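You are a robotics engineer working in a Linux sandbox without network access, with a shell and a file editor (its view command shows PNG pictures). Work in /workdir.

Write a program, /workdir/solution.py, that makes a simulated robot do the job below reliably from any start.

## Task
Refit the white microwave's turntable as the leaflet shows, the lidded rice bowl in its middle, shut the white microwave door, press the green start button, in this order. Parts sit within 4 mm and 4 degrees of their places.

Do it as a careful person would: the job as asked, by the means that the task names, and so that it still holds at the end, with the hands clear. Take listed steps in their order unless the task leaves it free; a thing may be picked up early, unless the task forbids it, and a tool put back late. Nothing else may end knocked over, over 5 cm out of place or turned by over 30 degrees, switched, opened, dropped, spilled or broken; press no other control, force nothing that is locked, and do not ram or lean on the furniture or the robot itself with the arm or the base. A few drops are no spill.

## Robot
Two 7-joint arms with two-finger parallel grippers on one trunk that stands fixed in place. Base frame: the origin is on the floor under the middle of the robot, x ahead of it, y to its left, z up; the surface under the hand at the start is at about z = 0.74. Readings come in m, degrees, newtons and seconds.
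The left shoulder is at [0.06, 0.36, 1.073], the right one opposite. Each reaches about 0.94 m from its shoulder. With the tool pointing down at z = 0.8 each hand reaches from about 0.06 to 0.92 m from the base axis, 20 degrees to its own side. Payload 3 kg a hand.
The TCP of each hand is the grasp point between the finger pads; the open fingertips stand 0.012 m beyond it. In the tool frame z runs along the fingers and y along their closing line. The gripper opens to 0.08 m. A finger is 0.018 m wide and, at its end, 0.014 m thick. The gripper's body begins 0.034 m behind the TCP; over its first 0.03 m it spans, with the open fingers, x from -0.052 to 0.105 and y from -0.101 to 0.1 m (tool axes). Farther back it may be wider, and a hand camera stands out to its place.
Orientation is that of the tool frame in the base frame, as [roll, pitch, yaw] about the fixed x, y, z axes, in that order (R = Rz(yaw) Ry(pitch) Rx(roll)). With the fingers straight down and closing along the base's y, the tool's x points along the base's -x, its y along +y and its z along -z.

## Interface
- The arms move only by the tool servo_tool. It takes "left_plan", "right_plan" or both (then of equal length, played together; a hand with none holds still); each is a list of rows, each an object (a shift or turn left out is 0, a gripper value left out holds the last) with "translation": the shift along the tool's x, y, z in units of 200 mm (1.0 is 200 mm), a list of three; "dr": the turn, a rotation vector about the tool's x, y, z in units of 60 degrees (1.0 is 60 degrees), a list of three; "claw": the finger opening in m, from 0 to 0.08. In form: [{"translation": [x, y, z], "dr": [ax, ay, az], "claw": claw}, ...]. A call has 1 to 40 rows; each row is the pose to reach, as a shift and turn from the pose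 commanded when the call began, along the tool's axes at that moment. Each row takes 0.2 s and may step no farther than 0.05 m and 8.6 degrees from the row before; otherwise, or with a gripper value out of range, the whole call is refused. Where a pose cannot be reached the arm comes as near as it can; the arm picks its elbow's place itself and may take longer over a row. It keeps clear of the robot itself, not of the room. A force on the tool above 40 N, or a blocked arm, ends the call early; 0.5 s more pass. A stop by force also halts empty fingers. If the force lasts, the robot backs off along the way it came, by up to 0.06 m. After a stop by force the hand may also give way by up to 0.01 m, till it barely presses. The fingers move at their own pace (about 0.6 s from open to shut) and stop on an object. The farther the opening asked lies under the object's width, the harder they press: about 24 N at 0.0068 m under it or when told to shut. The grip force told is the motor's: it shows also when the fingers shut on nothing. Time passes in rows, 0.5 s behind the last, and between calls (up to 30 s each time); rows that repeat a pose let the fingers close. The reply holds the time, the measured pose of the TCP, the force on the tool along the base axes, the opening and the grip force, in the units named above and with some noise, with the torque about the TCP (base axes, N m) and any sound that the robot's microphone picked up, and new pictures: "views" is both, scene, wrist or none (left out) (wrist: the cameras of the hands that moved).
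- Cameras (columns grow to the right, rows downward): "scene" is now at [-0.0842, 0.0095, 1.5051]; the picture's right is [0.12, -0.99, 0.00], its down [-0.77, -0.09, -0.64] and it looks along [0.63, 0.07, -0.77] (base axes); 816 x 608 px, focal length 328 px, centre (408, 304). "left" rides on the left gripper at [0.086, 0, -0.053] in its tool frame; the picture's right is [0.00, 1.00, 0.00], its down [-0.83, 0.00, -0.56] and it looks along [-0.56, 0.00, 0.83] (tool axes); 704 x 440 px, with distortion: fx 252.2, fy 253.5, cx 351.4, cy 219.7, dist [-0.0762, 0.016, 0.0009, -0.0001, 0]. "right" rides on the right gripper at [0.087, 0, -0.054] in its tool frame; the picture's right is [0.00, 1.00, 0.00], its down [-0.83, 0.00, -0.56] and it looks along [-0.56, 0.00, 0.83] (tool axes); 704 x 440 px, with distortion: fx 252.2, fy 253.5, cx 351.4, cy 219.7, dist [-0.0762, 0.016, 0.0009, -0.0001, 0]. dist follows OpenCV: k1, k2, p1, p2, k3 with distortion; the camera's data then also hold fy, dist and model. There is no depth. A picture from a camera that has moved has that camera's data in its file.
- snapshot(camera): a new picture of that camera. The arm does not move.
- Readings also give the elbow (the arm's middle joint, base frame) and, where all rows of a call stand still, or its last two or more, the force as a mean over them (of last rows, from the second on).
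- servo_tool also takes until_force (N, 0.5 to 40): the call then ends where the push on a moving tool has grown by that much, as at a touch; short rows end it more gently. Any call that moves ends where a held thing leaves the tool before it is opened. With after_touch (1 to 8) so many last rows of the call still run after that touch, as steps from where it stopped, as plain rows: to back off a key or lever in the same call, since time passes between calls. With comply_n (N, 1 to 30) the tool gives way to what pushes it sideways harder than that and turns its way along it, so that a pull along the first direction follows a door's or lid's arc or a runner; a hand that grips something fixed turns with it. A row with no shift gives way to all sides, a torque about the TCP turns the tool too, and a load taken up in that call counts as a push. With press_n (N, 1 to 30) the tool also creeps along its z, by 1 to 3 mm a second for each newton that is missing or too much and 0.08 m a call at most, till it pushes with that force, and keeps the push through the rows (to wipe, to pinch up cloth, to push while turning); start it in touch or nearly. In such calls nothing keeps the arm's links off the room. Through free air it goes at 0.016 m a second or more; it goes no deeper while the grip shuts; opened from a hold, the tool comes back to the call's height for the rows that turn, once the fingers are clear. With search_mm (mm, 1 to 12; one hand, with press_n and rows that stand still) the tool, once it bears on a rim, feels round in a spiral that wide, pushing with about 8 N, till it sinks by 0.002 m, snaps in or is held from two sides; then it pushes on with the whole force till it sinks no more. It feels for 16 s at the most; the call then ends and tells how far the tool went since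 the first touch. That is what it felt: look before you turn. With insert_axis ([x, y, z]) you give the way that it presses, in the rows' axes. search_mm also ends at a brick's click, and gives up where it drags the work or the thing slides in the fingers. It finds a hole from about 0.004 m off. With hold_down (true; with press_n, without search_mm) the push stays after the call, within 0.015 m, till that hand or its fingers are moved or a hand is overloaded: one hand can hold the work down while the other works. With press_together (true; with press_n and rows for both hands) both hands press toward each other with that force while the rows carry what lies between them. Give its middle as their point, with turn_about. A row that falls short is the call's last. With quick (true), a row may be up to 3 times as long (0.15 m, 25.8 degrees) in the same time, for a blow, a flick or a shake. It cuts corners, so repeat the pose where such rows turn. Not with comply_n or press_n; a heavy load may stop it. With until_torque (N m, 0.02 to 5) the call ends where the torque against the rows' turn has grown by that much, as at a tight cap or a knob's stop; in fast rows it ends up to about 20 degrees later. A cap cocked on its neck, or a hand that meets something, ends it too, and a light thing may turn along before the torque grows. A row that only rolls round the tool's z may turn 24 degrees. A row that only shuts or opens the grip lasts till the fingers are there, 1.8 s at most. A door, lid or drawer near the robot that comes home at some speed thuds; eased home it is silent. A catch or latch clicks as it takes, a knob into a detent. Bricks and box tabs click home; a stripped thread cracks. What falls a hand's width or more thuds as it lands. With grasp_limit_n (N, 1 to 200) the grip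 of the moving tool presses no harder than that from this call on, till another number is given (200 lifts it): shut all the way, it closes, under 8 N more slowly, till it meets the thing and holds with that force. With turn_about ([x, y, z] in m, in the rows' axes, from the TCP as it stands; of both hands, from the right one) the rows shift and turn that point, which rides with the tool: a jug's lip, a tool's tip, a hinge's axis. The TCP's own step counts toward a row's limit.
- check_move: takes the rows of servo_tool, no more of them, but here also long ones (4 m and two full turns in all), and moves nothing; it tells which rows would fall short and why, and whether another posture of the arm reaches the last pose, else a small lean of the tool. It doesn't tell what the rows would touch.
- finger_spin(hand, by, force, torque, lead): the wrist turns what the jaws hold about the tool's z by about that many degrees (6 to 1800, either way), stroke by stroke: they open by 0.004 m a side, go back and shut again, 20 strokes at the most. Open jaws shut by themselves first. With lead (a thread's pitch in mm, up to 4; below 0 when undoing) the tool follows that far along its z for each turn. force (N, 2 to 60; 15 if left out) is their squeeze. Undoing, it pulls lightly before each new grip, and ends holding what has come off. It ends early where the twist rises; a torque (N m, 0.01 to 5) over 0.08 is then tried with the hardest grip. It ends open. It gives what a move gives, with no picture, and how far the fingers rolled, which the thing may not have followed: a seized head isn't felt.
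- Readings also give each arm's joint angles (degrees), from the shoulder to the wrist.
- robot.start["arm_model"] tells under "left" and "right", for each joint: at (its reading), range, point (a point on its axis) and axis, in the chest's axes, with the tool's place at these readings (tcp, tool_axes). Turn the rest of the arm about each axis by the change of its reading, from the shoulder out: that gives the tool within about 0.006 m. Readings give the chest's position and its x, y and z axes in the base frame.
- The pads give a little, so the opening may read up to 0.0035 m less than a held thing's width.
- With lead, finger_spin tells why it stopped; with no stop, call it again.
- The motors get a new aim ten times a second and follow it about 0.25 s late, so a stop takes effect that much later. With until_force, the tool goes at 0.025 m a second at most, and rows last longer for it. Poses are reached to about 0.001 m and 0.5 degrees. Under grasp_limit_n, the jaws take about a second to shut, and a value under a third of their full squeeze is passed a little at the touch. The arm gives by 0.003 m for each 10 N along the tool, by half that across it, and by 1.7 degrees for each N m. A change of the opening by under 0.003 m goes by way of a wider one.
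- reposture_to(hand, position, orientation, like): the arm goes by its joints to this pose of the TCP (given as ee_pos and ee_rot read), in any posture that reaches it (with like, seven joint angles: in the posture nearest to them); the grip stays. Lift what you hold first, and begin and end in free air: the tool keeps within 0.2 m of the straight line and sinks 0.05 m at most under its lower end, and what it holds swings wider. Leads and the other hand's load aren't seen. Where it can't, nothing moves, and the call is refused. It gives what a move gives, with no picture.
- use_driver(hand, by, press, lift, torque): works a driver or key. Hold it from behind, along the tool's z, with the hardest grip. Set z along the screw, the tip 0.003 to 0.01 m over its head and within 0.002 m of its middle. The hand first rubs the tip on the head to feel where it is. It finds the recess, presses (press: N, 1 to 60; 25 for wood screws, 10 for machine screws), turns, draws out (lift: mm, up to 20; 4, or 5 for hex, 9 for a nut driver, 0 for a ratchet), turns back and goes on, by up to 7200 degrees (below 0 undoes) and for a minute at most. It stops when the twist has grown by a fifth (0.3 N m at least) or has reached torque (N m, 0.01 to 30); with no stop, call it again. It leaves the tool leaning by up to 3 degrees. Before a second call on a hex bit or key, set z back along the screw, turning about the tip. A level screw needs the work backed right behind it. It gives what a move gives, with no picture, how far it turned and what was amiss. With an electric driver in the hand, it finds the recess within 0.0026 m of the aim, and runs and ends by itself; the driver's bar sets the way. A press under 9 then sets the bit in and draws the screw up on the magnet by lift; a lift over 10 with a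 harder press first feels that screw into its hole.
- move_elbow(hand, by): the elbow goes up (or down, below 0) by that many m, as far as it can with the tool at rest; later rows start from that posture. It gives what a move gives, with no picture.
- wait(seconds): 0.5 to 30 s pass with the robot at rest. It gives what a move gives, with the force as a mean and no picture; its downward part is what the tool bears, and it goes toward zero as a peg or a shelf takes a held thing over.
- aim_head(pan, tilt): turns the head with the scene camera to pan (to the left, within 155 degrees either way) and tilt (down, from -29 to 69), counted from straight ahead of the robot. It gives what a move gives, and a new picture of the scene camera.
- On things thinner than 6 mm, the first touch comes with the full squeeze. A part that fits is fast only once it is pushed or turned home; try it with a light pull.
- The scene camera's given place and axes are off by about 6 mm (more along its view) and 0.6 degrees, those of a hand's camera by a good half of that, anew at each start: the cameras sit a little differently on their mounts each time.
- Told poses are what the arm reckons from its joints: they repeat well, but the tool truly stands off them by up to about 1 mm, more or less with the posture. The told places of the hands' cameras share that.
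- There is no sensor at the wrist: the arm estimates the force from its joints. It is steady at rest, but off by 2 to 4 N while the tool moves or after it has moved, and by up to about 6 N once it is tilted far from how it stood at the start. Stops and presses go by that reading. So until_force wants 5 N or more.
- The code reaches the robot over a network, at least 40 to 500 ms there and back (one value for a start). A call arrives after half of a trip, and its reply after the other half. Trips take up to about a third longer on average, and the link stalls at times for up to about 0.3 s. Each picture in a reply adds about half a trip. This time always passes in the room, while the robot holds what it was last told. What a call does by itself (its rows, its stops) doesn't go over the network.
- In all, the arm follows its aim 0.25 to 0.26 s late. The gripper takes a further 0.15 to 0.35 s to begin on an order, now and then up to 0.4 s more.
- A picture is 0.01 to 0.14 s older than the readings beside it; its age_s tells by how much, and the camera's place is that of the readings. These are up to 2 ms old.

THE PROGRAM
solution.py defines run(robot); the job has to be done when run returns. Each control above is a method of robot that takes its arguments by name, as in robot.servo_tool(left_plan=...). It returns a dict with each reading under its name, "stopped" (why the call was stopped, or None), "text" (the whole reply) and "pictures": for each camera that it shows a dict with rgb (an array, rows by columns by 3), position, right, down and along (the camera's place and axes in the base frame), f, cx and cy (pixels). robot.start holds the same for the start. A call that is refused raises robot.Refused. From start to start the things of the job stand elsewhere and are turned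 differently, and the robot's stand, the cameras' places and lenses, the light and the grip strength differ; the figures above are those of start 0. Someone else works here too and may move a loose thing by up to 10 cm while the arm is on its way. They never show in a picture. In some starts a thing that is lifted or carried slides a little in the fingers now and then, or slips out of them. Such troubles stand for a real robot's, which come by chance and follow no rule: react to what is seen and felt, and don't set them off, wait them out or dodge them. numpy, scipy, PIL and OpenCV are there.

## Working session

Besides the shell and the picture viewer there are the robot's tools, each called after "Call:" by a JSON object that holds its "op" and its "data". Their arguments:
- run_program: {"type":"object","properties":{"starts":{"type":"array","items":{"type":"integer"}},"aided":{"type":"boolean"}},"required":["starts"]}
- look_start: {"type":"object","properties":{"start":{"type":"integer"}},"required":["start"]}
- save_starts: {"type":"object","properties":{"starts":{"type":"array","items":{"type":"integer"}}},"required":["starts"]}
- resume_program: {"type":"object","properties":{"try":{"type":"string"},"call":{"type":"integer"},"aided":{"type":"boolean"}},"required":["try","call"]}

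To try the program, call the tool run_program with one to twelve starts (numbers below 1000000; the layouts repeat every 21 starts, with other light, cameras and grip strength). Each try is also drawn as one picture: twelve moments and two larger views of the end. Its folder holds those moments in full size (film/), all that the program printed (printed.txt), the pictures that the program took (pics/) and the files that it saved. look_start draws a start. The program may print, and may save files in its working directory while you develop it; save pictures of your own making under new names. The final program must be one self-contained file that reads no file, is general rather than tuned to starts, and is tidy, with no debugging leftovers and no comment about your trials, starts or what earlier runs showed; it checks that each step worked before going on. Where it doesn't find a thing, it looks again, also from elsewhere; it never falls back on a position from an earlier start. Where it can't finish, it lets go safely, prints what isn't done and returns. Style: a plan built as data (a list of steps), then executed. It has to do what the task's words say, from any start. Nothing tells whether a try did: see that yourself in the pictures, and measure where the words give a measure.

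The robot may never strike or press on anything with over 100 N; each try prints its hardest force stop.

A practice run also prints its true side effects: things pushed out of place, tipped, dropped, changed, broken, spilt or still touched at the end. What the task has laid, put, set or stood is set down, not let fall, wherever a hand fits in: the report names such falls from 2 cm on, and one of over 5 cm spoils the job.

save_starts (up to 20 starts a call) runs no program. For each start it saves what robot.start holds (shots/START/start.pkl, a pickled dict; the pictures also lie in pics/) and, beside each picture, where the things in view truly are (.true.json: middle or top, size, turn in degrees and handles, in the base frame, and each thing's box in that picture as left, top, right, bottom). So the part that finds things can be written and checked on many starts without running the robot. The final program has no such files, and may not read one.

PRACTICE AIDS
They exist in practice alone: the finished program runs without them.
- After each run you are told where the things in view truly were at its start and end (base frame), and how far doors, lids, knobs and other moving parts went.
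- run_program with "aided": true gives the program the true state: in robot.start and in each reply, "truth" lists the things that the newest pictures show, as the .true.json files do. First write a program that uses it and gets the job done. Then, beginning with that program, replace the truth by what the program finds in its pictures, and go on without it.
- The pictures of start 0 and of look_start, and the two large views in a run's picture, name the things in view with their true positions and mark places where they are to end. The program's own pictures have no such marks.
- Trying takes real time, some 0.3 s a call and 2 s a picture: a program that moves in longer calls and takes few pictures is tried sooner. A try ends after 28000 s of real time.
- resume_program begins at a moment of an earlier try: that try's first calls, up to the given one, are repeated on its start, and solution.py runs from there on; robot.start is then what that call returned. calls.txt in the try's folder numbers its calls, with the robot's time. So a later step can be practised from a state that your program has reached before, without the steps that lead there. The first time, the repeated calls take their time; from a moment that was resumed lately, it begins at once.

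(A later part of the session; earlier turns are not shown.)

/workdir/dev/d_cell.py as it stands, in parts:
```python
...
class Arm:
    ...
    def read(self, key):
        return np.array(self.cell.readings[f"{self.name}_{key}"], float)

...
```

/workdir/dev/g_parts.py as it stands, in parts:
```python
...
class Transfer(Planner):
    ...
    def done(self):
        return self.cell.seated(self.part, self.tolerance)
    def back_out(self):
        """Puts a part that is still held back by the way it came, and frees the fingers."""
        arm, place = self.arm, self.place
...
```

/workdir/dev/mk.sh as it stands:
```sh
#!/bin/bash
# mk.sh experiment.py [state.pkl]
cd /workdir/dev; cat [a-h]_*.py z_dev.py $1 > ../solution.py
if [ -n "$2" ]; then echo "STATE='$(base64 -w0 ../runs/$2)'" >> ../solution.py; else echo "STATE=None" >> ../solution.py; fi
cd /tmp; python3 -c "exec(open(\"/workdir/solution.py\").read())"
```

```bash
cd /workdir/dev; cat rp.py; N=20 python3 rp.py '048_*'; ls ../runs | tail -14; cat z_dev.py; cat x_main.py
```

```text
import pickle,glob,sys,numpy as np
def P(t,off):
    y=np.radians(t['yaw']+90); return np.array(t['centre'][:2])-off*np.array([np.cos(y),np.sin(y)])
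for d in sorted(sum((glob.glob('/workdir/runs/'+g) for g in sys.argv[1:]),[])):
    try: M=pickle.load(open(d+'/meta.pkl','rb'))
    except Exception: continue
    T={}; out=[]; last=None; S=None
    for m in M:
        T.update(m['truth'])
        if 'white microwave door' in T: S=np.array(T['white microwave door']['pivot'][:2])+(.161,-.168)
        p,r=T.get('small glass turntable'),T.get('roller ring')
        if S is None or not p or not r or np.linalg.norm(P(r,0)-S)>.03: continue
        s='R%d,%d'%tuple(np.round((P(r,.0052)-S)*1e3))
        if np.linalg.norm(P(p,0)-S)<.04: s+=' P%d,%d/%d'%(*np.round((P(p,0)-S)*1e3),p['tilt'])
        elif m['load']=='roller ring': continue
        if s!=last: out.append(s)
        last=s; yaw=(r['yaw']+150)%120-60
    if out: print(d.split('/')[-1],'yaw%d'%yaw,' | '.join(out[:int(__import__('os').environ.get('N',8))]))
048_start23 yaw-11 R0,3 | R-1,-1 | R-1,2 | R-1,2 P-10,0/13 | R3,1 P-14,0/8 | R3,1 P2,-1/7 | R1,1 P3,-1/2 | R-1,1 P0,0/0
048_start24 yaw-12 R-1,2 | R-1,2 P-11,-4/17 | R3,-2 P-10,2/8 | R3,-2 P2,0/8 | R2,-2 P3,0/2 | R1,-2 P0,1/0
048_start33 yaw11 R-1,0 | R-1,0 P-13,2/15 | R3,1 P-16,-2/9 | R2,1 P3,0/7 | R-1,2 P3,1/3 | R-5,2 P-1,0/0 | R-2,0 P2,-1/0 | R-2,1 P-3,-1/0
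048_start37 yaw-11 R0,-1 | R0,1 | R0,1 P-11,1/15 | R3,-1 P-12,3/8 | R3,-2 P4,-1/7 | R0,-1 P4,0/2 | R-3,-1 P1,1/0 | R-1,0 P2,1/0 | R-1,0 P-2,0/0
048_start41 yaw12 R2,-2 | R-5,0 | R0,-1 | R0,-1 P-9,0/11 | R4,2 P-13,-1/8 | R3,2 P3,1/7 | R2,2 P4,1/2 | R0,2 P1,-1/0 | R1,1 P3,-3/0 | R1,1 P0,-1/0 | R1,1 P-1,-1/0
048_start47 yaw-11 R2,-3 | R2,-1 | R2,-1 P-8,-1/10 | R5,-1 P-14,2/8 | R4,-1 P4,1/7 | R3,-1 P4,1/2 | R1,-2 P1,0/0 | R1,-1 P1,0/0 | R1,-2 P1,0/0
048_start49 yaw-11 R1,0 | R1,0 P-14,1/17 | R3,-2 P-11,0/8 | R2,-2 P5,-3/8 | R0,-2 P2,-3/3 | R-5,-1 P-3,-1/0 | R0,-1 P2,-1/0
048_start55 yaw-19 R0,2 | R0,2 P-10,-3/14 | R3,1 P-11,1/7 | R3,1 P4,-1/7 | R2,1 P5,-2/2 | R1,1 P-4,0/0 | R2,1 P-2,0/0 | R2,1 P-3,0/0 | R3,1 P-3,0/0
048_start56 yaw-11 R0,0 | R-6,-1 | R0,2 | R0,2 P-8,1/11 | R3,1 P-12,0/8 | R3,1 P5,-1/8 | R2,1 P5,0/2 | R1,1 P-1,0/0
048_start59 yaw-11 R2,-1 | R0,0 | R0,0 P-13,-2/17 | R3,-2 P-14,-2/8 | R3,-2 P4,-1/8 | R0,-1 P1,-1/3 | R-7,0 P-3,-1/0 | R-2,0 P2,-1/0 | R-2,0 P2,0/0
046_start41
047_start24
048_start23
048_start24
048_start27
048_start33
048_start37
048_start41
048_start43
048_start47
048_start49
048_start55
048_start56
048_start59


import pickle, time, traceback, base64, sys
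np.set_printoptions(precision=4, suppress=True, linewidth=200)
META = []; TRUTH = {}; NCALL = [0]; VERBOSE = [True]
_call, _look = Cell.call, Arm.look
LOG = open('log.txt', 'w', buffering=1); _print = print
def log(*a): _print(*a, file=LOG)
def print(*a): log(*a); _print(*a)
def call(self, control, **kw):
    NCALL[0] += 1
    try:
        rep = _call(self, control, **kw)
    except Trouble as t:
        log('  #%d REFUSED' % NCALL[0], t); raise
    for t in rep.get('truth') or []: TRUTH[t['name']] = dict(t, call=NCALL[0])
    h = kw.get('hand') or ('left' if 'left_plan' in kw else 'right' if 'right_plan' in kw else None)
    if h:
        a = getattr(self, h); P = a.pose; z = P.R[:, 2]
        extra = {k: v for k, v in rep.items() if not k.startswith(('left', 'right', 'chest', 'head', 'stopped in', 'stops so')) and k not in ('t', 'text', 'pictures', 'truth', 'taken') and v}
        log('  #%d %s %s t%.0f' % (NCALL[0], h[0], control[:4], rep['t']), P.p, 'h%.0f d%.0f' % (np.degrees(np.arctan2(z[1], z[0])), P.dip),
              'F', a.read('wrist_force').round(1), 'o%.4f g%.0f' % (a.opening, a.read('grip_force')), 'q', a.posture.round().astype(int).tolist(),
              ('off %.0f' % np.abs(a.posture - kw['like']).max()) if 'like' in kw else '', extra or '')
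    return rep
def look(self):
    v = _look(self); c = self.cell
    META.append(dict(call=NCALL[0], hand=self.name, camera=(v.camera.p, v.camera.R), base=(c.base.p, c.base.R), tool=(self.pose.p, self.pose.R), opening=self.opening,
                     by=[sys._getframe(k).f_code.co_name for k in (1, 2)], load=self.load and self.load.name, hold=self.load and (self.hold.p, self.hold.R),
                     truth={k: t for k, t in TRUTH.items() if t['call'] == NCALL[0]}))
    pickle.dump(META, open('meta.pkl', 'wb'))
    return v
Cell.call, Arm.look = call, look
NAMES = {COUPLER: ('drive coupler', .006), RING: ('roller ring', .007), PLATE: ('small glass turntable', .004), BOWL: ('bowl of lemon rice', .0275), LID: ('splatter lid', .018)}
def true_pose(cell, part):
    n, h = NAMES[part]; t = TRUTH[n]; yaw = t['yaw'] + 90
    off = {COUPLER: .004, RING: .0052}.get(part, 0)
    return cell.base * level(np.array(t['centre']) - UP * h - off * heading(yaw), yaw)
def save_state(cell, tag, step=0):
    pr = lambda P: P and (P.p, P.R)
    st = dict(step=step, call=NCALL[0], readings={k: v for k, v in cell.readings.items() if k not in ('pictures', 'text', 'truth')}, base=pr(cell.base), truth=TRUTH,
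              places={p.name: pr(P) for p, P in cell.places.items()}, arms=[(pr(a.mount_error), a.load and a.load.name, pr(a.hold)) for a in cell.arms])
    pickle.dump(st, open('state_%s.pkl' % tag, 'wb')); log('STATE', tag, 'call', NCALL[0], 't', cell.readings['t'], frame_err(cell) if tag == '0' else '')
def make_cell(robot):
    for t in robot.start.get('truth') or []: TRUTH[t['name']] = dict(t, call=0)
    if not STATE: return Cell(robot)
    st = pickle.loads(base64.b64decode(STATE)); TRUTH.update(st['truth']); NCALL[0] = st['call']
    class R: start = st['readings']
    cell = Cell(R); cell.robot = robot; cell.stand_at(Pose(*st['base'])); by = {p.name: p for p in PARTS}
    cell.places = {by[n]: Pose(*P) for n, P in st['places'].items()}
    for a, (m, l, h) in zip(cell.arms, st['arms']): a.mount_error, a.load, a.hold = Pose(*m), by.get(l), h and Pose(*h)
    return cell
def err(cell, part, P):
    t = TRUTH.get(NAMES[part][0])
    if not t: return ''
    T = true_pose(cell, part)
    h = UP * NAMES[part][1]
    return 'ERR %s %.0f true %s yaw %.0f tilt %s%s' % (((P.apply(h) - T.apply(h)) * 1e3).round(1), wrap(P.yaw - T.yaw, 120), T.p.round(3), T.yaw, t['tilt'], '' if t['call'] == NCALL[0] else ' (old)')
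def frame_err(cell):
    return TRUTH and ((cell.base.apply(np.array(TRUTH['white microwave door']['pivot']) * (1, 1, 0) + (.161, -.168, 0)) * 1e3).round(1), round(cell.base.yaw, 2))
def begin(robot):
    cell = make_cell(robot)
    if not STATE:
        withdraw_hands(cell)
        for a in cell.arms: calibrate_camera(a)
        find_microwave(cell)
        log('frame', frame_err(cell))
        save_state(cell, 'begin')
    return cell
def show(cell,a,tag,parts=None):
    v=a.look()
    for p in parts or (PLATE,):
        t=TRUTH[NAMES[p][0]]; c=cell.base.apply(t['centre']); d=turn(UP,-a.pose.heading)@(c-a.pose.p)
        if t['call']==NCALL[0]: log(tag,p.name[-5:],c.round(4),'yaw',t['yaw']+90,'tilt',t['tilt'],t['foot_top_z'],'rel',(d*1e3).round(1),'o %.4f'%a.opening,'F',a.read('wrist_force').round(1),'T',a.read('wrist_torque').round(2))
    return v
def pin(cell): cell.stand_at(Pose(-(np.array(TRUTH['white microwave door']['pivot'])*(1,1,0)+(.161,-.168,0))))
def run(robot):
    cell=make_cell(robot); t0=time.time(); first=pickle.loads(base64.b64decode(STATE)).get('step',FIRST) if STATE else 0
    for n,step in list(enumerate(PLAN))[first:LAST]:
        log('==',step.title)
        if not carry_out(cell,step): print('NOT DONE',step.title); return
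        save_state(cell,str(n),n+1)
    print('DONE real %.0f s cpu %.0f'%(time.time()-t0,time.process_time()))
FIRST=0; LAST=99
_choose=Planner.choose
def choose(self):
    t0=time.process_time(); T=_choose(self)
    if T.arm is None: log('trip NONE',self.place.p.round(3),round(self.place.yaw),'tilt %.0f'%self.place.tilt); return T
    G=self.place*T.grip.pose
    log('trip',T.arm.name,'h%.0f d%.0f'%(G.heading,G.dip),'w',T.grip.width,'drag',T.drag[:2],'to',T.goal.p.round(3),round(T.goal.yaw),'cost %.1f'%T.cost,'%.0fs'%(time.process_time()-t0)); return T
Planner.choose=choose
```

```bash
cd /workdir/dev; cat lib.py; cat fake.py; cat moves.py; python3 moves.py '04[6-8]_*'
```

```text
import sys,os,json,glob,pickle,re
from PIL import Image
D='/workdir/dev/'
exec(''.join(open(f).read() for f in sorted(glob.glob(D+'[a-h]_*.py'))))
np.set_printoptions(precision=4,suppress=True,linewidth=200)
def load(s): return pickle.load(open(f'/workdir/shots/{s}/start.pkl','rb'))
def truth(s):
    o={}
    for f in glob.glob(f'/workdir/shots/{s%21}/pics/*.true.json'):
        for t in json.load(open(f))['things']: o[t['name']]=t
    return o
def shaft(s): return np.array(truth(s)['white microwave door']['pivot'])*[1,1,0]+[.161,-.168,0]
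def pic(f):
    f=f.replace('.png',''); d=json.load(open(f+'.json')); d['rgb']=np.array(Image.open(f+'.png').convert('RGB')); return d
def campose(d): return Pose.from_axes(d['position'],[d['right'],d['down'],d['along']])
def toolpose(st,h): return Pose(st[h+'_ee_pos'],Rotation.from_euler('xyz',st[h+'_ee_rot'],degrees=True).as_matrix())
def draw(view,items,zoom=3,pad=25,gamma=.8,size=None):
    pts=[view.project(p.apply(o)).mean(1) for o,p in items]
    H,W=view.rgb.shape[:2]
    lo=np.clip(pts[0].min(0)-pad,0,[W-20,H-20]).astype(int); hi=np.clip(pts[0].max(0)+pad,lo+20,[W,H]).astype(int)
    if size: zoom=min(size[0]/(hi-lo)[0],size[1]/(hi-lo)[1])
    im=view.rgb[lo[1]:hi[1],lo[0]:hi[0]]; im=(255*np.clip(im/np.percentile(im,99.8),0,1)**gamma).astype(np.uint8)
    im=cv2.resize(im,None,fx=zoom,fy=zoom,interpolation=cv2.INTER_CUBIC)
    for P,c in zip(pts,[(255,0,0),(0,255,0),(0,0,255),(255,0,255),(0,255,255),(255,255,0)]*3):
        for u in (P-lo+.5)*zoom-.5:
            if np.abs(u).max()<5000: cv2.circle(im,(int(round(u[0])),int(round(u[1]))),1,c,-1)
    return im
def ortho(view,o,a,b,na,nb,res):
    P=np.array(o)+np.arange(na)[None,:,None]*res*np.array(a)+np.arange(nb)[:,None,None]*res*np.array(b)
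    return cv2.remap(view.rgb,view.project(P),None,cv2.INTER_CUBIC).clip(0,255).astype(np.uint8)
def sheet(ims,cols,out='/tmp/a.png',labels=None):
    h=max(i.shape[0] for i in ims); w=max(i.shape[1] for i in ims)
    S=np.zeros((h*-(-len(ims)//cols),w*cols,3),np.uint8)
    for k,i in enumerate(ims):
        S[k//cols*h:k//cols*h+i.shape[0],k%cols*w:k%cols*w+i.shape[1]]=i
        if labels: cv2.putText(S,str(labels[k]),(k%cols*w+3,k//cols*h+13),0,.45,(255,255,0),1)
    Image.fromarray(S).save(out)
def views(run):
    run=glob.glob('/workdir/runs/'+run)[0]; M=pickle.load(open(run+'/meta.pkl','rb'))
    fs=[f for f in sorted(glob.glob(run+'/pics/*.png'),key=lambda f:int(os.path.basename(f).split('_')[0])) if not os.path.basename(f).startswith('000')][-len(M):]
    out=[]
    for m,f in zip(M,fs):
        assert m['hand'] in f
        d=pic(f); v=View(d,Pose(*m['camera']),scr(Pose(*m['tool']),m['opening'])); v.m=m; v.tool=Pose(*m['tool']); v.base=Pose(*m['base']); v.told=campose(d); v.call=m['call']; v.d=d; v.start=int(run.split('start')[-1].split('_')[0]); out.append(v)
    return out
NAMES={COUPLER:('drive coupler',.006),RING:('roller ring',.007),PLATE:('small glass turntable',.004),BOWL:('bowl of lemon rice',.0275),LID:('splatter lid',.018)}
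def recal(run):
    """views in the true room frame, mounts fitted anew"""
    V=views(run); E={}
    for v in V:
        h=v.m['hand']; T=v.base.inverse()*v.tool; v.camera=T.inverse()*v.told
        if h not in E:
            sp=(.012,.001); E[h]=search(v,pad_outline(v.m['opening']),Pose([0,0,0]),grid(x=sp,y=sp,z=sp),(.003,.003,.004,.4,.4,.4),blur=2.0,tries=2)[0].inverse()
        v.base=Pose(-shaft(v.start)); v.tool=v.base*T; v.camera=v.tool*E[h]*v.camera; v.screens=scr(v.tool,v.m['opening'])
    return V
def true_pose(v,part):
    n,h=NAMES[part]; t=v.m['truth'].get(n)
    if t is None: return None
    yaw=t['yaw']+90; off={COUPLER:.004,RING:.0052}.get(part,0)
    return v.base*level(np.array(t['centre'])-UP*h-off*heading(yaw),yaw)
def cached():
    out=[]
    for r,L in pickle.load(open('/tmp/A.pkl','rb')).items():
        for d,p,R,m,tp,tR,s in L:
            v=View(d,Pose(p,R),scr(Pose(tp,tR),m['opening'])); v.m=m; v.tool=Pose(tp,tR); v.start=s; v.base=Pose(-shaft(s)); v.call=m['call']; out.append(v)
    return out
def offline(s):
    class R: start=load(s%21)
    c=Cell(R); c.stand_at(Pose(-shaft(s))); T=truth(s)
    class V: m={'truth':T}; base=c.base
    for p in PARTS:
        P=true_pose(V,p)
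        if P: c.places[p]=P
    for a in c.arms:
        c.readings[a.name+'_joint angles']=PARKED
    return c
def hd(P):
    z=P.R[:,2]; return 'h%.0f d%.0f'%(np.degrees(np.arctan2(z[1],z[0])),np.degrees(np.arcsin(-z[2])))
def worst(ob,balls,way):
    way=dense(way,.012); B=carried(balls,np.array([k.p for k in way]),np.array([k.R for k in way]))
    g=ob.gap(B[:,:,None]); i,j=np.unravel_index(g.argmin(),g.shape); return '%.1fmm ball %s at %s'%(g.min()*1e3,balls[j].round(3),B[i,j,:3].round(3))
def armlimit(arm,way,ob):
    room,q=arm.plan(way,ob)
    if q is None: return 'no plan'
    Q=q[None]; g=(9,); sl=(99,)
    for k,P in enumerate(dense(way)):
        Q,_=arm.chain.approach(Q,P,3); L=arm.chain.links(Q)[0]; G=ob.gap(L[:,None]); S=np.minimum(Q[0]-arm.chain.low,arm.chain.high-Q[0])
        if G.min()<g[0]: g=(round(float(G.min()),3),int(G.argmin()),L[G.argmin(),:3].round(2),k)
        if S.min()<sl[0]: sl=(round(float(S.min()),1),'j%d'%(S.argmin()+1),k,Q[0].round())
    return room.round(3),g,sl,len(dense(way))
def scr(T,o): return Obstacles(np.concatenate([FURNITURE,OPEN_DOOR]),np.empty((0,4)),placed(finger_balls(o+.01)+(0,0,0,.002),T))
def deaths(arm,way,ob,n=6):
    Q=arm.chain.postures(way[-1]); W=dense(way[::-1]); out=[]
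    for k,P in enumerate(W):
        if not len(Q): break
        Q,m=arm.chain.approach(Q,P,2); L=arm.chain.links(Q); G=ob.gap(L[:,:,None]); S=np.minimum(Q-arm.chain.low,arm.chain.high-Q)
        dead=(G.min(1)<0)|(S.min(1)<-1)|(m>.01)
        for i in np.where(dead)[0]: out.append('   %d/%d %s q%s %s'%(k,len(W),P.p.round(2),Q[i].round().astype(int).tolist(),'link %d %s'%(G[i].argmin(),L[i,G[i].argmin(),:3].round(2)) if G[i].min()<0 else 'j%d'%(S[i].argmin()+1) if S[i].min()<-1 else 'miss'))
        Q=Q[~dead]
    print(arm.name,'alive',len(Q),'of',len(Q)+len(out)); print('\n'.join(out[-n:]))
def dumped(n):
    d=pickle.load(open('/tmp/st%d.pkl'%n,'rb')); c=offline(d['S']); c.readings.update(d['readings']); by={p.name:p for p in PARTS}
    c.places={by[k]:Pose(*P) for k,P in d['places'].items()}
    if d.get('load'): a=getattr(c,d['arm']); a.load=by[d['load']]; a.hold=Pose(*d['hold'])
    return c,d
"""kinematic dry runs with random disturbances: fake.py first last"""
exec(open('/workdir/dev/lib.py').read())
import time,traceback
log=lambda *a:0; err=lambda *a:0; TRUTH={}
W={}; EV={}; OUT=[]
class Refused(Exception): pass
def setq(a,q):
    P=a.cell.base.inverse()*a.chain.pose(q); r=a.cell.readings
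    r[a.name+'_joint angles']=q; r[a.name+'_ee_pos']=P.p; r[a.name+'_ee_rot']=Rotation.from_matrix(P.R).as_euler('xyz',degrees=True)
def servo(a,poses,claws=None,**o):
    Q=a.posture[None]; ob=a.cell.obstacles(PARTS); g=9
    if 'until_force' in o and sys._getframe(2).f_code.co_name=='shut_door':
        poses=[Pose((PANEL-.012,*a.pose.p[1:]),a.pose.R)]; stop='met'
    else: stop=None
    for P in poses:
        for _ in range(4): Q=np.clip(a.chain.approach(Q,P,1)[0],a.chain.low,a.chain.high)
        g=min(g,ob.gap(a.chain.links(Q))[0])
    if g<-.003: OUT.append('links %.0fmm in %s'%(g*1e3,sys._getframe(2).f_code.co_name))
    setq(a,Q[0]); a.cell.sounds.append('click snap')
    if claws is not None and not (a.load and np.max(claws)==0): a.cell.readings[a.name+'_opening']=float(np.ravel(claws)[-1])
    return stop
def call(c,control,**k):
    setq(getattr(c,k['hand']),np.array(k['like'])); return {'stopped':None}
Arm.servo=servo; Cell.call=call; Arm.look=lambda a:None
def note(cell,view,part,regions,clarity=1): cell.places[part]=W[part]; return True
def refine(view,part,g,*a,**k): return g[0],.8
def spot(view,part,m,r): return W[part],.8
def spot_shaft(v): return np.zeros(3)
def calibrate_camera(a): OUT.clear()
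def search(v,o,P,*a,**k): return (Pose(shaft(S)) if P.p[0]>.5 else P),.9
def free(p,P):
    ob=Obstacles(np.concatenate([FURNITURE,OPEN_DOOR]),np.empty((0,4)),np.concatenate([placed(q.balls,W[q]) for q in PARTS if q is not p]))
    ok=all(np.linalg.norm((P.p-W[q].p)[:2])>p.radius+q.radius for q in PARTS if q is not p)
    return ok and ob.gap_along(p.balls+(0,0,.015,.005),[P])>0 and -.385+p.radius*.7<P.p[0]<-.15-p.radius and -.33<P.p[1]<.13
def shove(p,lo,hi):
    for _ in range(50):
        P=W[p]+heading(rng.uniform(0,360))*rng.uniform(lo,hi)
        if free(p,P): W[p]=P; OUT.append('(%s to %s)'%(p.name[-4:],P.p[:2].round(3))); return
def confirm(t,place):
    if EV.pop(('move',t.part),0): shove(t.part,.03,.1)
    if np.linalg.norm(W[t.part].p-place.p)>.012: raise Trouble('.')
    return place
_pick,_put=Transfer.pick_up,Transfer.put_down
def pick(t,h): t.cell.readings[t.arm.name+'_opening']=t.grip.width; _pick(t,h)
def put(t):
    _put(t); P=t.cell.places[t.part]
    if inside(P):
        P=level(t.cell.seat_of(t.part),P.yaw+(rng.normal()*4 if t.part is not PLATE else 10))
        if EV.pop(('off',t.part),0): P=P+{RING:heading(rng.uniform(0,360))*.005,PLATE:np.array([-.005,0,.006]),BOWL:heading(rng.uniform(0,360))*.006,LID:np.array([-.003,0,.004]),COUPLER:heading(rng.uniform(0,360))*.01}[t.part]; OUT.append('(%s off)'%t.part.name[-4:])
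        elif t.part is PLATE: P=P+(.004,0,0)
    else: P=level((*P.p[:2],t.part.rest),P.yaw)
    W[t.part]=level(P.p,wrap(P.yaw,120) if t.part.marks else 0)
    if t.part is LID and rng.random()<.5: W[PLATE]=W[PLATE]+(.005,0,0)
Transfer.confirm,Transfer.pick_up,Transfer.put_down=confirm,pick,put
_nudge=nudge_plate
def nudge_plate(c,s): _nudge(c,s); W[PLATE]=level(UP*PLATE.seat,W[PLATE].yaw)
_print=print
def print(*a):
    s=' '.join(a)
    if s[-1]!='.':
        OUT.append(s)
        c=sys._getframe(1).f_locals.get('cell'); e=sys.exc_info()[2]
        if e: OUT.append('@'+'>'.join(f.name for f in traceback.extract_tb(e)[2:]))
def once(n):
    global S,rng
    S=n%21; rng=np.random.default_rng(n); OUT.clear(); EV.clear(); W.clear(); t0=time.time()
    W.update({p:level(P.p,wrap(P.yaw,120) if p.marks else 0) for p,P in offline(S).places.items()})
    EV['move',[COUPLER,COUPLER,RING,BOWL,LID][rng.integers(5)]]=1
    for p,pr in ((RING,.6),(PLATE,.2),(BOWL,.3),(LID,.3),(COUPLER,.1)): EV['off',p]=rng.random()<pr
    class R: start=load(S); Refused=Refused
    try: run(R)
    except Exception: OUT.append('CRASH '+traceback.format_exc()[-400:])
    _print(n,'L%d %.0fs'%(S,time.time()-t0),' | '.join(OUT),flush=True)
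if __name__=='__main__':
    for n in (range(int(sys.argv[1]),int(sys.argv[2])) if len(sys.argv)>2 else map(int,sys.argv[1].split(','))): once(n)
# moves.py RUN... : true moves of parts that were not in the hand
from lib import *
for run in sys.argv[1:]:
  for d in sorted(glob.glob('/workdir/runs/'+run)):
    M=pickle.load(open(d+'/meta.pkl','rb')); last={}; held={}
    for m in M:
        if m['load']: held[m['load']]=m['call']
        for p in PARTS:
            t=m['truth'].get(NAMES[p][0])
            if not t: continue
            c=Pose(*M[-1]['base']).apply(t['centre'])
            if p in last and np.linalg.norm(c-last[p][0])>.004 and held.get(p.name,-1)<last[p][1]: print(d.split('/')[-1],p.name,'calls',last[p][1],m['call'],m['by'],last[p][0].round(3),'->',c.round(3),'tilt',t['tilt'])
            last[p]=(c,m['call'])
046_start21 roller ring calls 147 150 ['pivot', 'carry'] [ 0.005 -0.001  0.789] -> [ 0.01  -0.001  0.79 ] tilt 2
046_start21 roller ring calls 152 154 ['pivot', 'seat'] [0.01  0.001 0.789] -> [0.006 0.002 0.789] tilt 0
046_start21 roller ring calls 154 160 ['look_from', 'inspect'] [0.006 0.002 0.789] -> [-0.002  0.001  0.789] tilt 0
046_start21 roller ring calls 164 170 ['pivot', 'take'] [-0.002  0.001  0.789] -> [ 0.009 -0.001  0.789] tilt 0
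046_start21 roller ring calls 171 173 ['seat', 'run'] [ 0.009 -0.001  0.789] -> [ 0.004 -0.001  0.789] tilt 0
046_start23 drive coupler calls 17 19 ['watch', 'confirm'] [-0.22   0.075  0.746] -> [-0.284  0.067  0.746] tilt 0
046_start23 glass turntable calls 224 232 ['look_from', 'inspect'] [-0.008 -0.006  0.804] -> [-0.    -0.007  0.804] tilt 6
046_start23 roller ring calls 241 243 ['seat', 'run'] [0.006 0.002 0.789] -> [0.001 0.001 0.789] tilt 0
046_start23 roller ring calls 253 261 ['look_from', 'inspect'] [-0.     0.     0.789] -> [0.006 0.002 0.789] tilt 0
046_start23 glass turntable calls 253 261 ['look_from', 'inspect'] [-0.001 -0.002  0.8  ] -> [ 0.004 -0.001  0.8  ] tilt 0
046_start24 roller ring calls 113 116 ['pivot', 'carry'] [ 0.003 -0.001  0.789] -> [0.009 0.001 0.79 ] tilt 1
046_start26 roller ring calls 89 92 ['pivot', 'carry'] [-0.004  0.001  0.789] -> [ 0.001 -0.     0.79 ] tilt 1
046_start26 roller ring calls 96 106 ['look_from', 'inspect'] [-0.001 -0.     0.789] -> [-0.005  0.001  0.789] tilt 0
046_start27 roller ring calls 136 139 ['pivot', 'carry'] [ 0.003 -0.001  0.789] -> [ 0.007 -0.001  0.789] tilt 0
046_start27 rice bowl calls 221 224 ['seat', 'run'] [-0.001  0.     0.828] -> [ 0.053 -0.003  0.828] tilt 0
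046_start27 glass turntable calls 224 237 ['look_from', 'inspect'] [0.  0.  0.8] -> [-0.004 -0.001  0.8  ] tilt 0
046_start27 rice bowl calls 224 237 ['look_from', 'inspect'] [ 0.053 -0.003  0.828] -> [ 0.049 -0.005  0.828] tilt 0
046_start27 rice bowl calls 250 261 ['look_from', 'inspect'] [ 0.049 -0.005  0.828] -> [ 0.043 -0.005  0.828] tilt 0
046_start32 roller ring calls 212 215 ['pivot', 'carry'] [ 0.004 -0.     0.789] -> [ 0.007 -0.003  0.789] tilt 0
046_start33 roller ring calls 179 182 ['pivot', 'carry'] [ 0.003 -0.002  0.789] -> [ 0.007 -0.004  0.791] tilt 2
046_start33 roller ring calls 184 186 ['pivot', 'seat'] [ 0.006 -0.003  0.789] -> [ 0.002 -0.002  0.789] tilt 0
046_start33 roller ring calls 186 192 ['look_from', 'inspect'] [ 0.002 -0.002  0.789] -> [-0.003 -0.001  0.789] tilt 0
046_start33 roller ring calls 194 202 ['look_from', 'inspect'] [-0.003 -0.001  0.789] -> [0.003 0.    0.789] tilt 0
046_start33 glass turntable calls 194 202 ['look_from', 'inspect'] [-0.004 -0.003  0.8  ] -> [ 0.002 -0.003  0.8  ] tilt 0
046_start37 rice bowl calls 301 304 ['seat', 'run'] [0.001 0.    0.828] -> [0.007 0.    0.828] tilt 0
046_start37 rice bowl calls 304 326 ['look_from', 'find'] [0.007 0.    0.828] -> [0.003 0.001 0.828] tilt 0
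046_start39 drive coupler calls 54 56 ['watch', 'confirm'] [-0.337  0.002  0.746] -> [-0.306 -0.067  0.746] tilt 0
047_start24 glass turntable calls 132 134 ['sh', 'run'] [ 0.002 -0.002  0.8  ] -> [ 0.002 -0.002  0.805] tilt 6
047_start24 roller ring calls 134 136 ['sh', 'run'] [0.005 0.002 0.789] -> [0.006 0.003 0.793] tilt 5
047_start24 glass turntable calls 140 142 ['sh', 'run'] [ 0.001 -0.002  0.808] -> [ 0.    -0.002  0.804] tilt 6
047_start24 glass turntable calls 142 144 ['sh', 'run'] [ 0.    -0.002  0.804] -> [-0.002 -0.003  0.8  ] tilt 0
047_start24 roller ring calls 152 154 ['sh', 'run'] [ 0.012 -0.     0.79 ] -> [ 0.016 -0.     0.79 ] tilt 1
047_start24 roller ring calls 154 156 ['sh', 'run'] [ 0.016 -0.     0.79 ] -> [ 0.024 -0.002  0.79 ] tilt 1
048_start23 roller ring calls 157 160 ['pivot', 'carry'] [0.006 0.    0.789] -> [ 0.01  -0.001  0.789] tilt 0
048_start24 roller ring calls 119 122 ['pivot', 'carry'] [ 0.004 -0.     0.789] -> [ 0.008 -0.004  0.789] tilt 0
048_start27 drive coupler calls 135 146 ['look_from', 'inspect'] [-0.005 -0.012  0.793] -> [-0.021 -0.003  0.791] tilt 160
048_start27 drive coupler calls 155 161 ['look_from', 'inspect'] [-0.021 -0.003  0.791] -> [-0.018 -0.     0.791] tilt 158
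048_start33 roller ring calls 200 203 ['pivot', 'carry'] [ 0.004 -0.001  0.789] -> [ 0.008 -0.     0.789] tilt 0
048_start33 roller ring calls 207 213 ['look_from', 'inspect'] [0.004 0.001 0.789] -> [-0.     0.001  0.789] tilt 0
048_start33 glass turntable calls 304 312 ['look_from', 'inspect'] [ 0.002 -0.003  0.8  ] -> [-0.003 -0.003  0.8  ] tilt 0
048_start37 glass turntable calls 309 319 ['look_from', 'inspect'] [ 0.001 -0.     0.8  ] -> [-0.003 -0.001  0.8  ] tilt 0
048_start37 lid calls 309 319 ['look_from', 'inspect'] [-0.002 -0.     0.867] -> [-0.006 -0.001  0.867] tilt 0
048_start41 roller ring calls 223 226 ['pivot', 'carry'] [-0.005  0.002  0.789] -> [-0.001  0.005  0.789] tilt 0
048_start41 lid calls 324 331 ['watch', 'confirm'] [-0.207 -0.288  0.758] -> [-0.215 -0.221  0.758] tilt 0
048_start43 roller ring calls 32 42 ['look_from', 'find'] [-0.237  0.072  0.747] -> [-0.248  0.134  0.747] tilt 0
048_start49 roller ring calls 188 194 ['look_from', 'inspect'] [0.003 0.    0.789] -> [-0.002  0.001  0.789] tilt 0
048_start49 roller ring calls 196 204 ['look_from', 'inspect'] [-0.002  0.001  0.789] -> [0.003 0.001 0.789] tilt 0
048_start49 glass turntable calls 196 204 ['look_from', 'inspect'] [-0.005  0.002  0.8  ] -> [-0.     0.002  0.8  ] tilt 0
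048_start55 lid calls 187 193 ['watch', 'confirm'] [-0.202 -0.288  0.758] -> [-0.257 -0.233  0.758] tilt 0
048_start56 lid calls 309 315 ['watch', 'confirm'] [-0.224 -0.28   0.758] -> [-0.225 -0.194  0.758] tilt 0
048_start59 roller ring calls 193 199 ['look_from', 'inspect'] [ 0.003 -0.001  0.789] -> [-0.004 -0.     0.789] tilt 0
048_start59 roller ring calls 201 209 ['look_from', 'inspect'] [-0.004 -0.     0.789] -> [ 0.001 -0.     0.789] tilt 0
048_start59 glass turntable calls 201 209 ['look_from', 'inspect'] [-0.005 -0.     0.8  ] -> [ 0.  -0.   0.8] tilt 0
```

```bash
cd /workdir/dev; python3 - <<'E'
s=open('g_parts.py').read()
s=s.replace("self.tolerance)\n    def back_out","self.tolerance)\n\n    def back_out")
open('g_parts.py','w').write(s)
E
./mk.sh x_main.py; cat g.sh s.sh c.sh; ls ../runs/048_start27 ../runs/048_start27/film
```

```text
#!/bin/bash
# g.sh run [pattern] : compact log
grep -v '^  #\|^survey' /workdir/runs/$1/log.txt | grep -E "${2:-.}" | sed 's/  */ /g; s/\[ /[/g; s/ \]/]/g; s/\([[ -]\)0\./\1./g' | uniq | cut -c1-${W:-150}
#!/bin/bash
# s.sh run 'step words' [pattern]: one step's log
sed -n "/^== .*$2/,/^STATE/p" /workdir/runs/$1/log.txt | grep -v '^survey' | grep -E "${3:-^[^ ]|^   }" | sed 's/q \[[^]]*\]//; s/  */ /g; s/\[ /[/g; s/ \]/]/g; s/\([[ -]\)0\./\1./g; s/; the commanded pose[^"'"'"']*//' | awk '/^ ring \[.*coupler/{print prev, $0; prev=""; next}{if(prev)print prev; prev=$0}END{print prev}' | uniq | cut -c1-${W:-165}
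#!/bin/bash
# c.sh from to [n-th last run] : call lines
d=/workdir/runs/$3
grep '^  #' $d/log.txt | awk -v a=$1 -v b=$2 '{n=substr($1,2)+0; if(n>=a&&n<=b)print}' | sed 's/q \[[^]]*\]//; s/  */ /g' | cut -c1-${W:-150}
../runs/048_start27:
calls.txt
film
film.png
log.txt
meta.pkl
pics
printed.txt
solution.py
state_0.pkl
state_1.pkl

../runs/048_start27/film:
00_0s.png
01_32s.png
02_80s.png
03_97s.png
04_126s.png
05_158s.png
06_198s.png
07_251s.png
08_336s.png
09_413s.png
10_596s.png
11_729s.png
```

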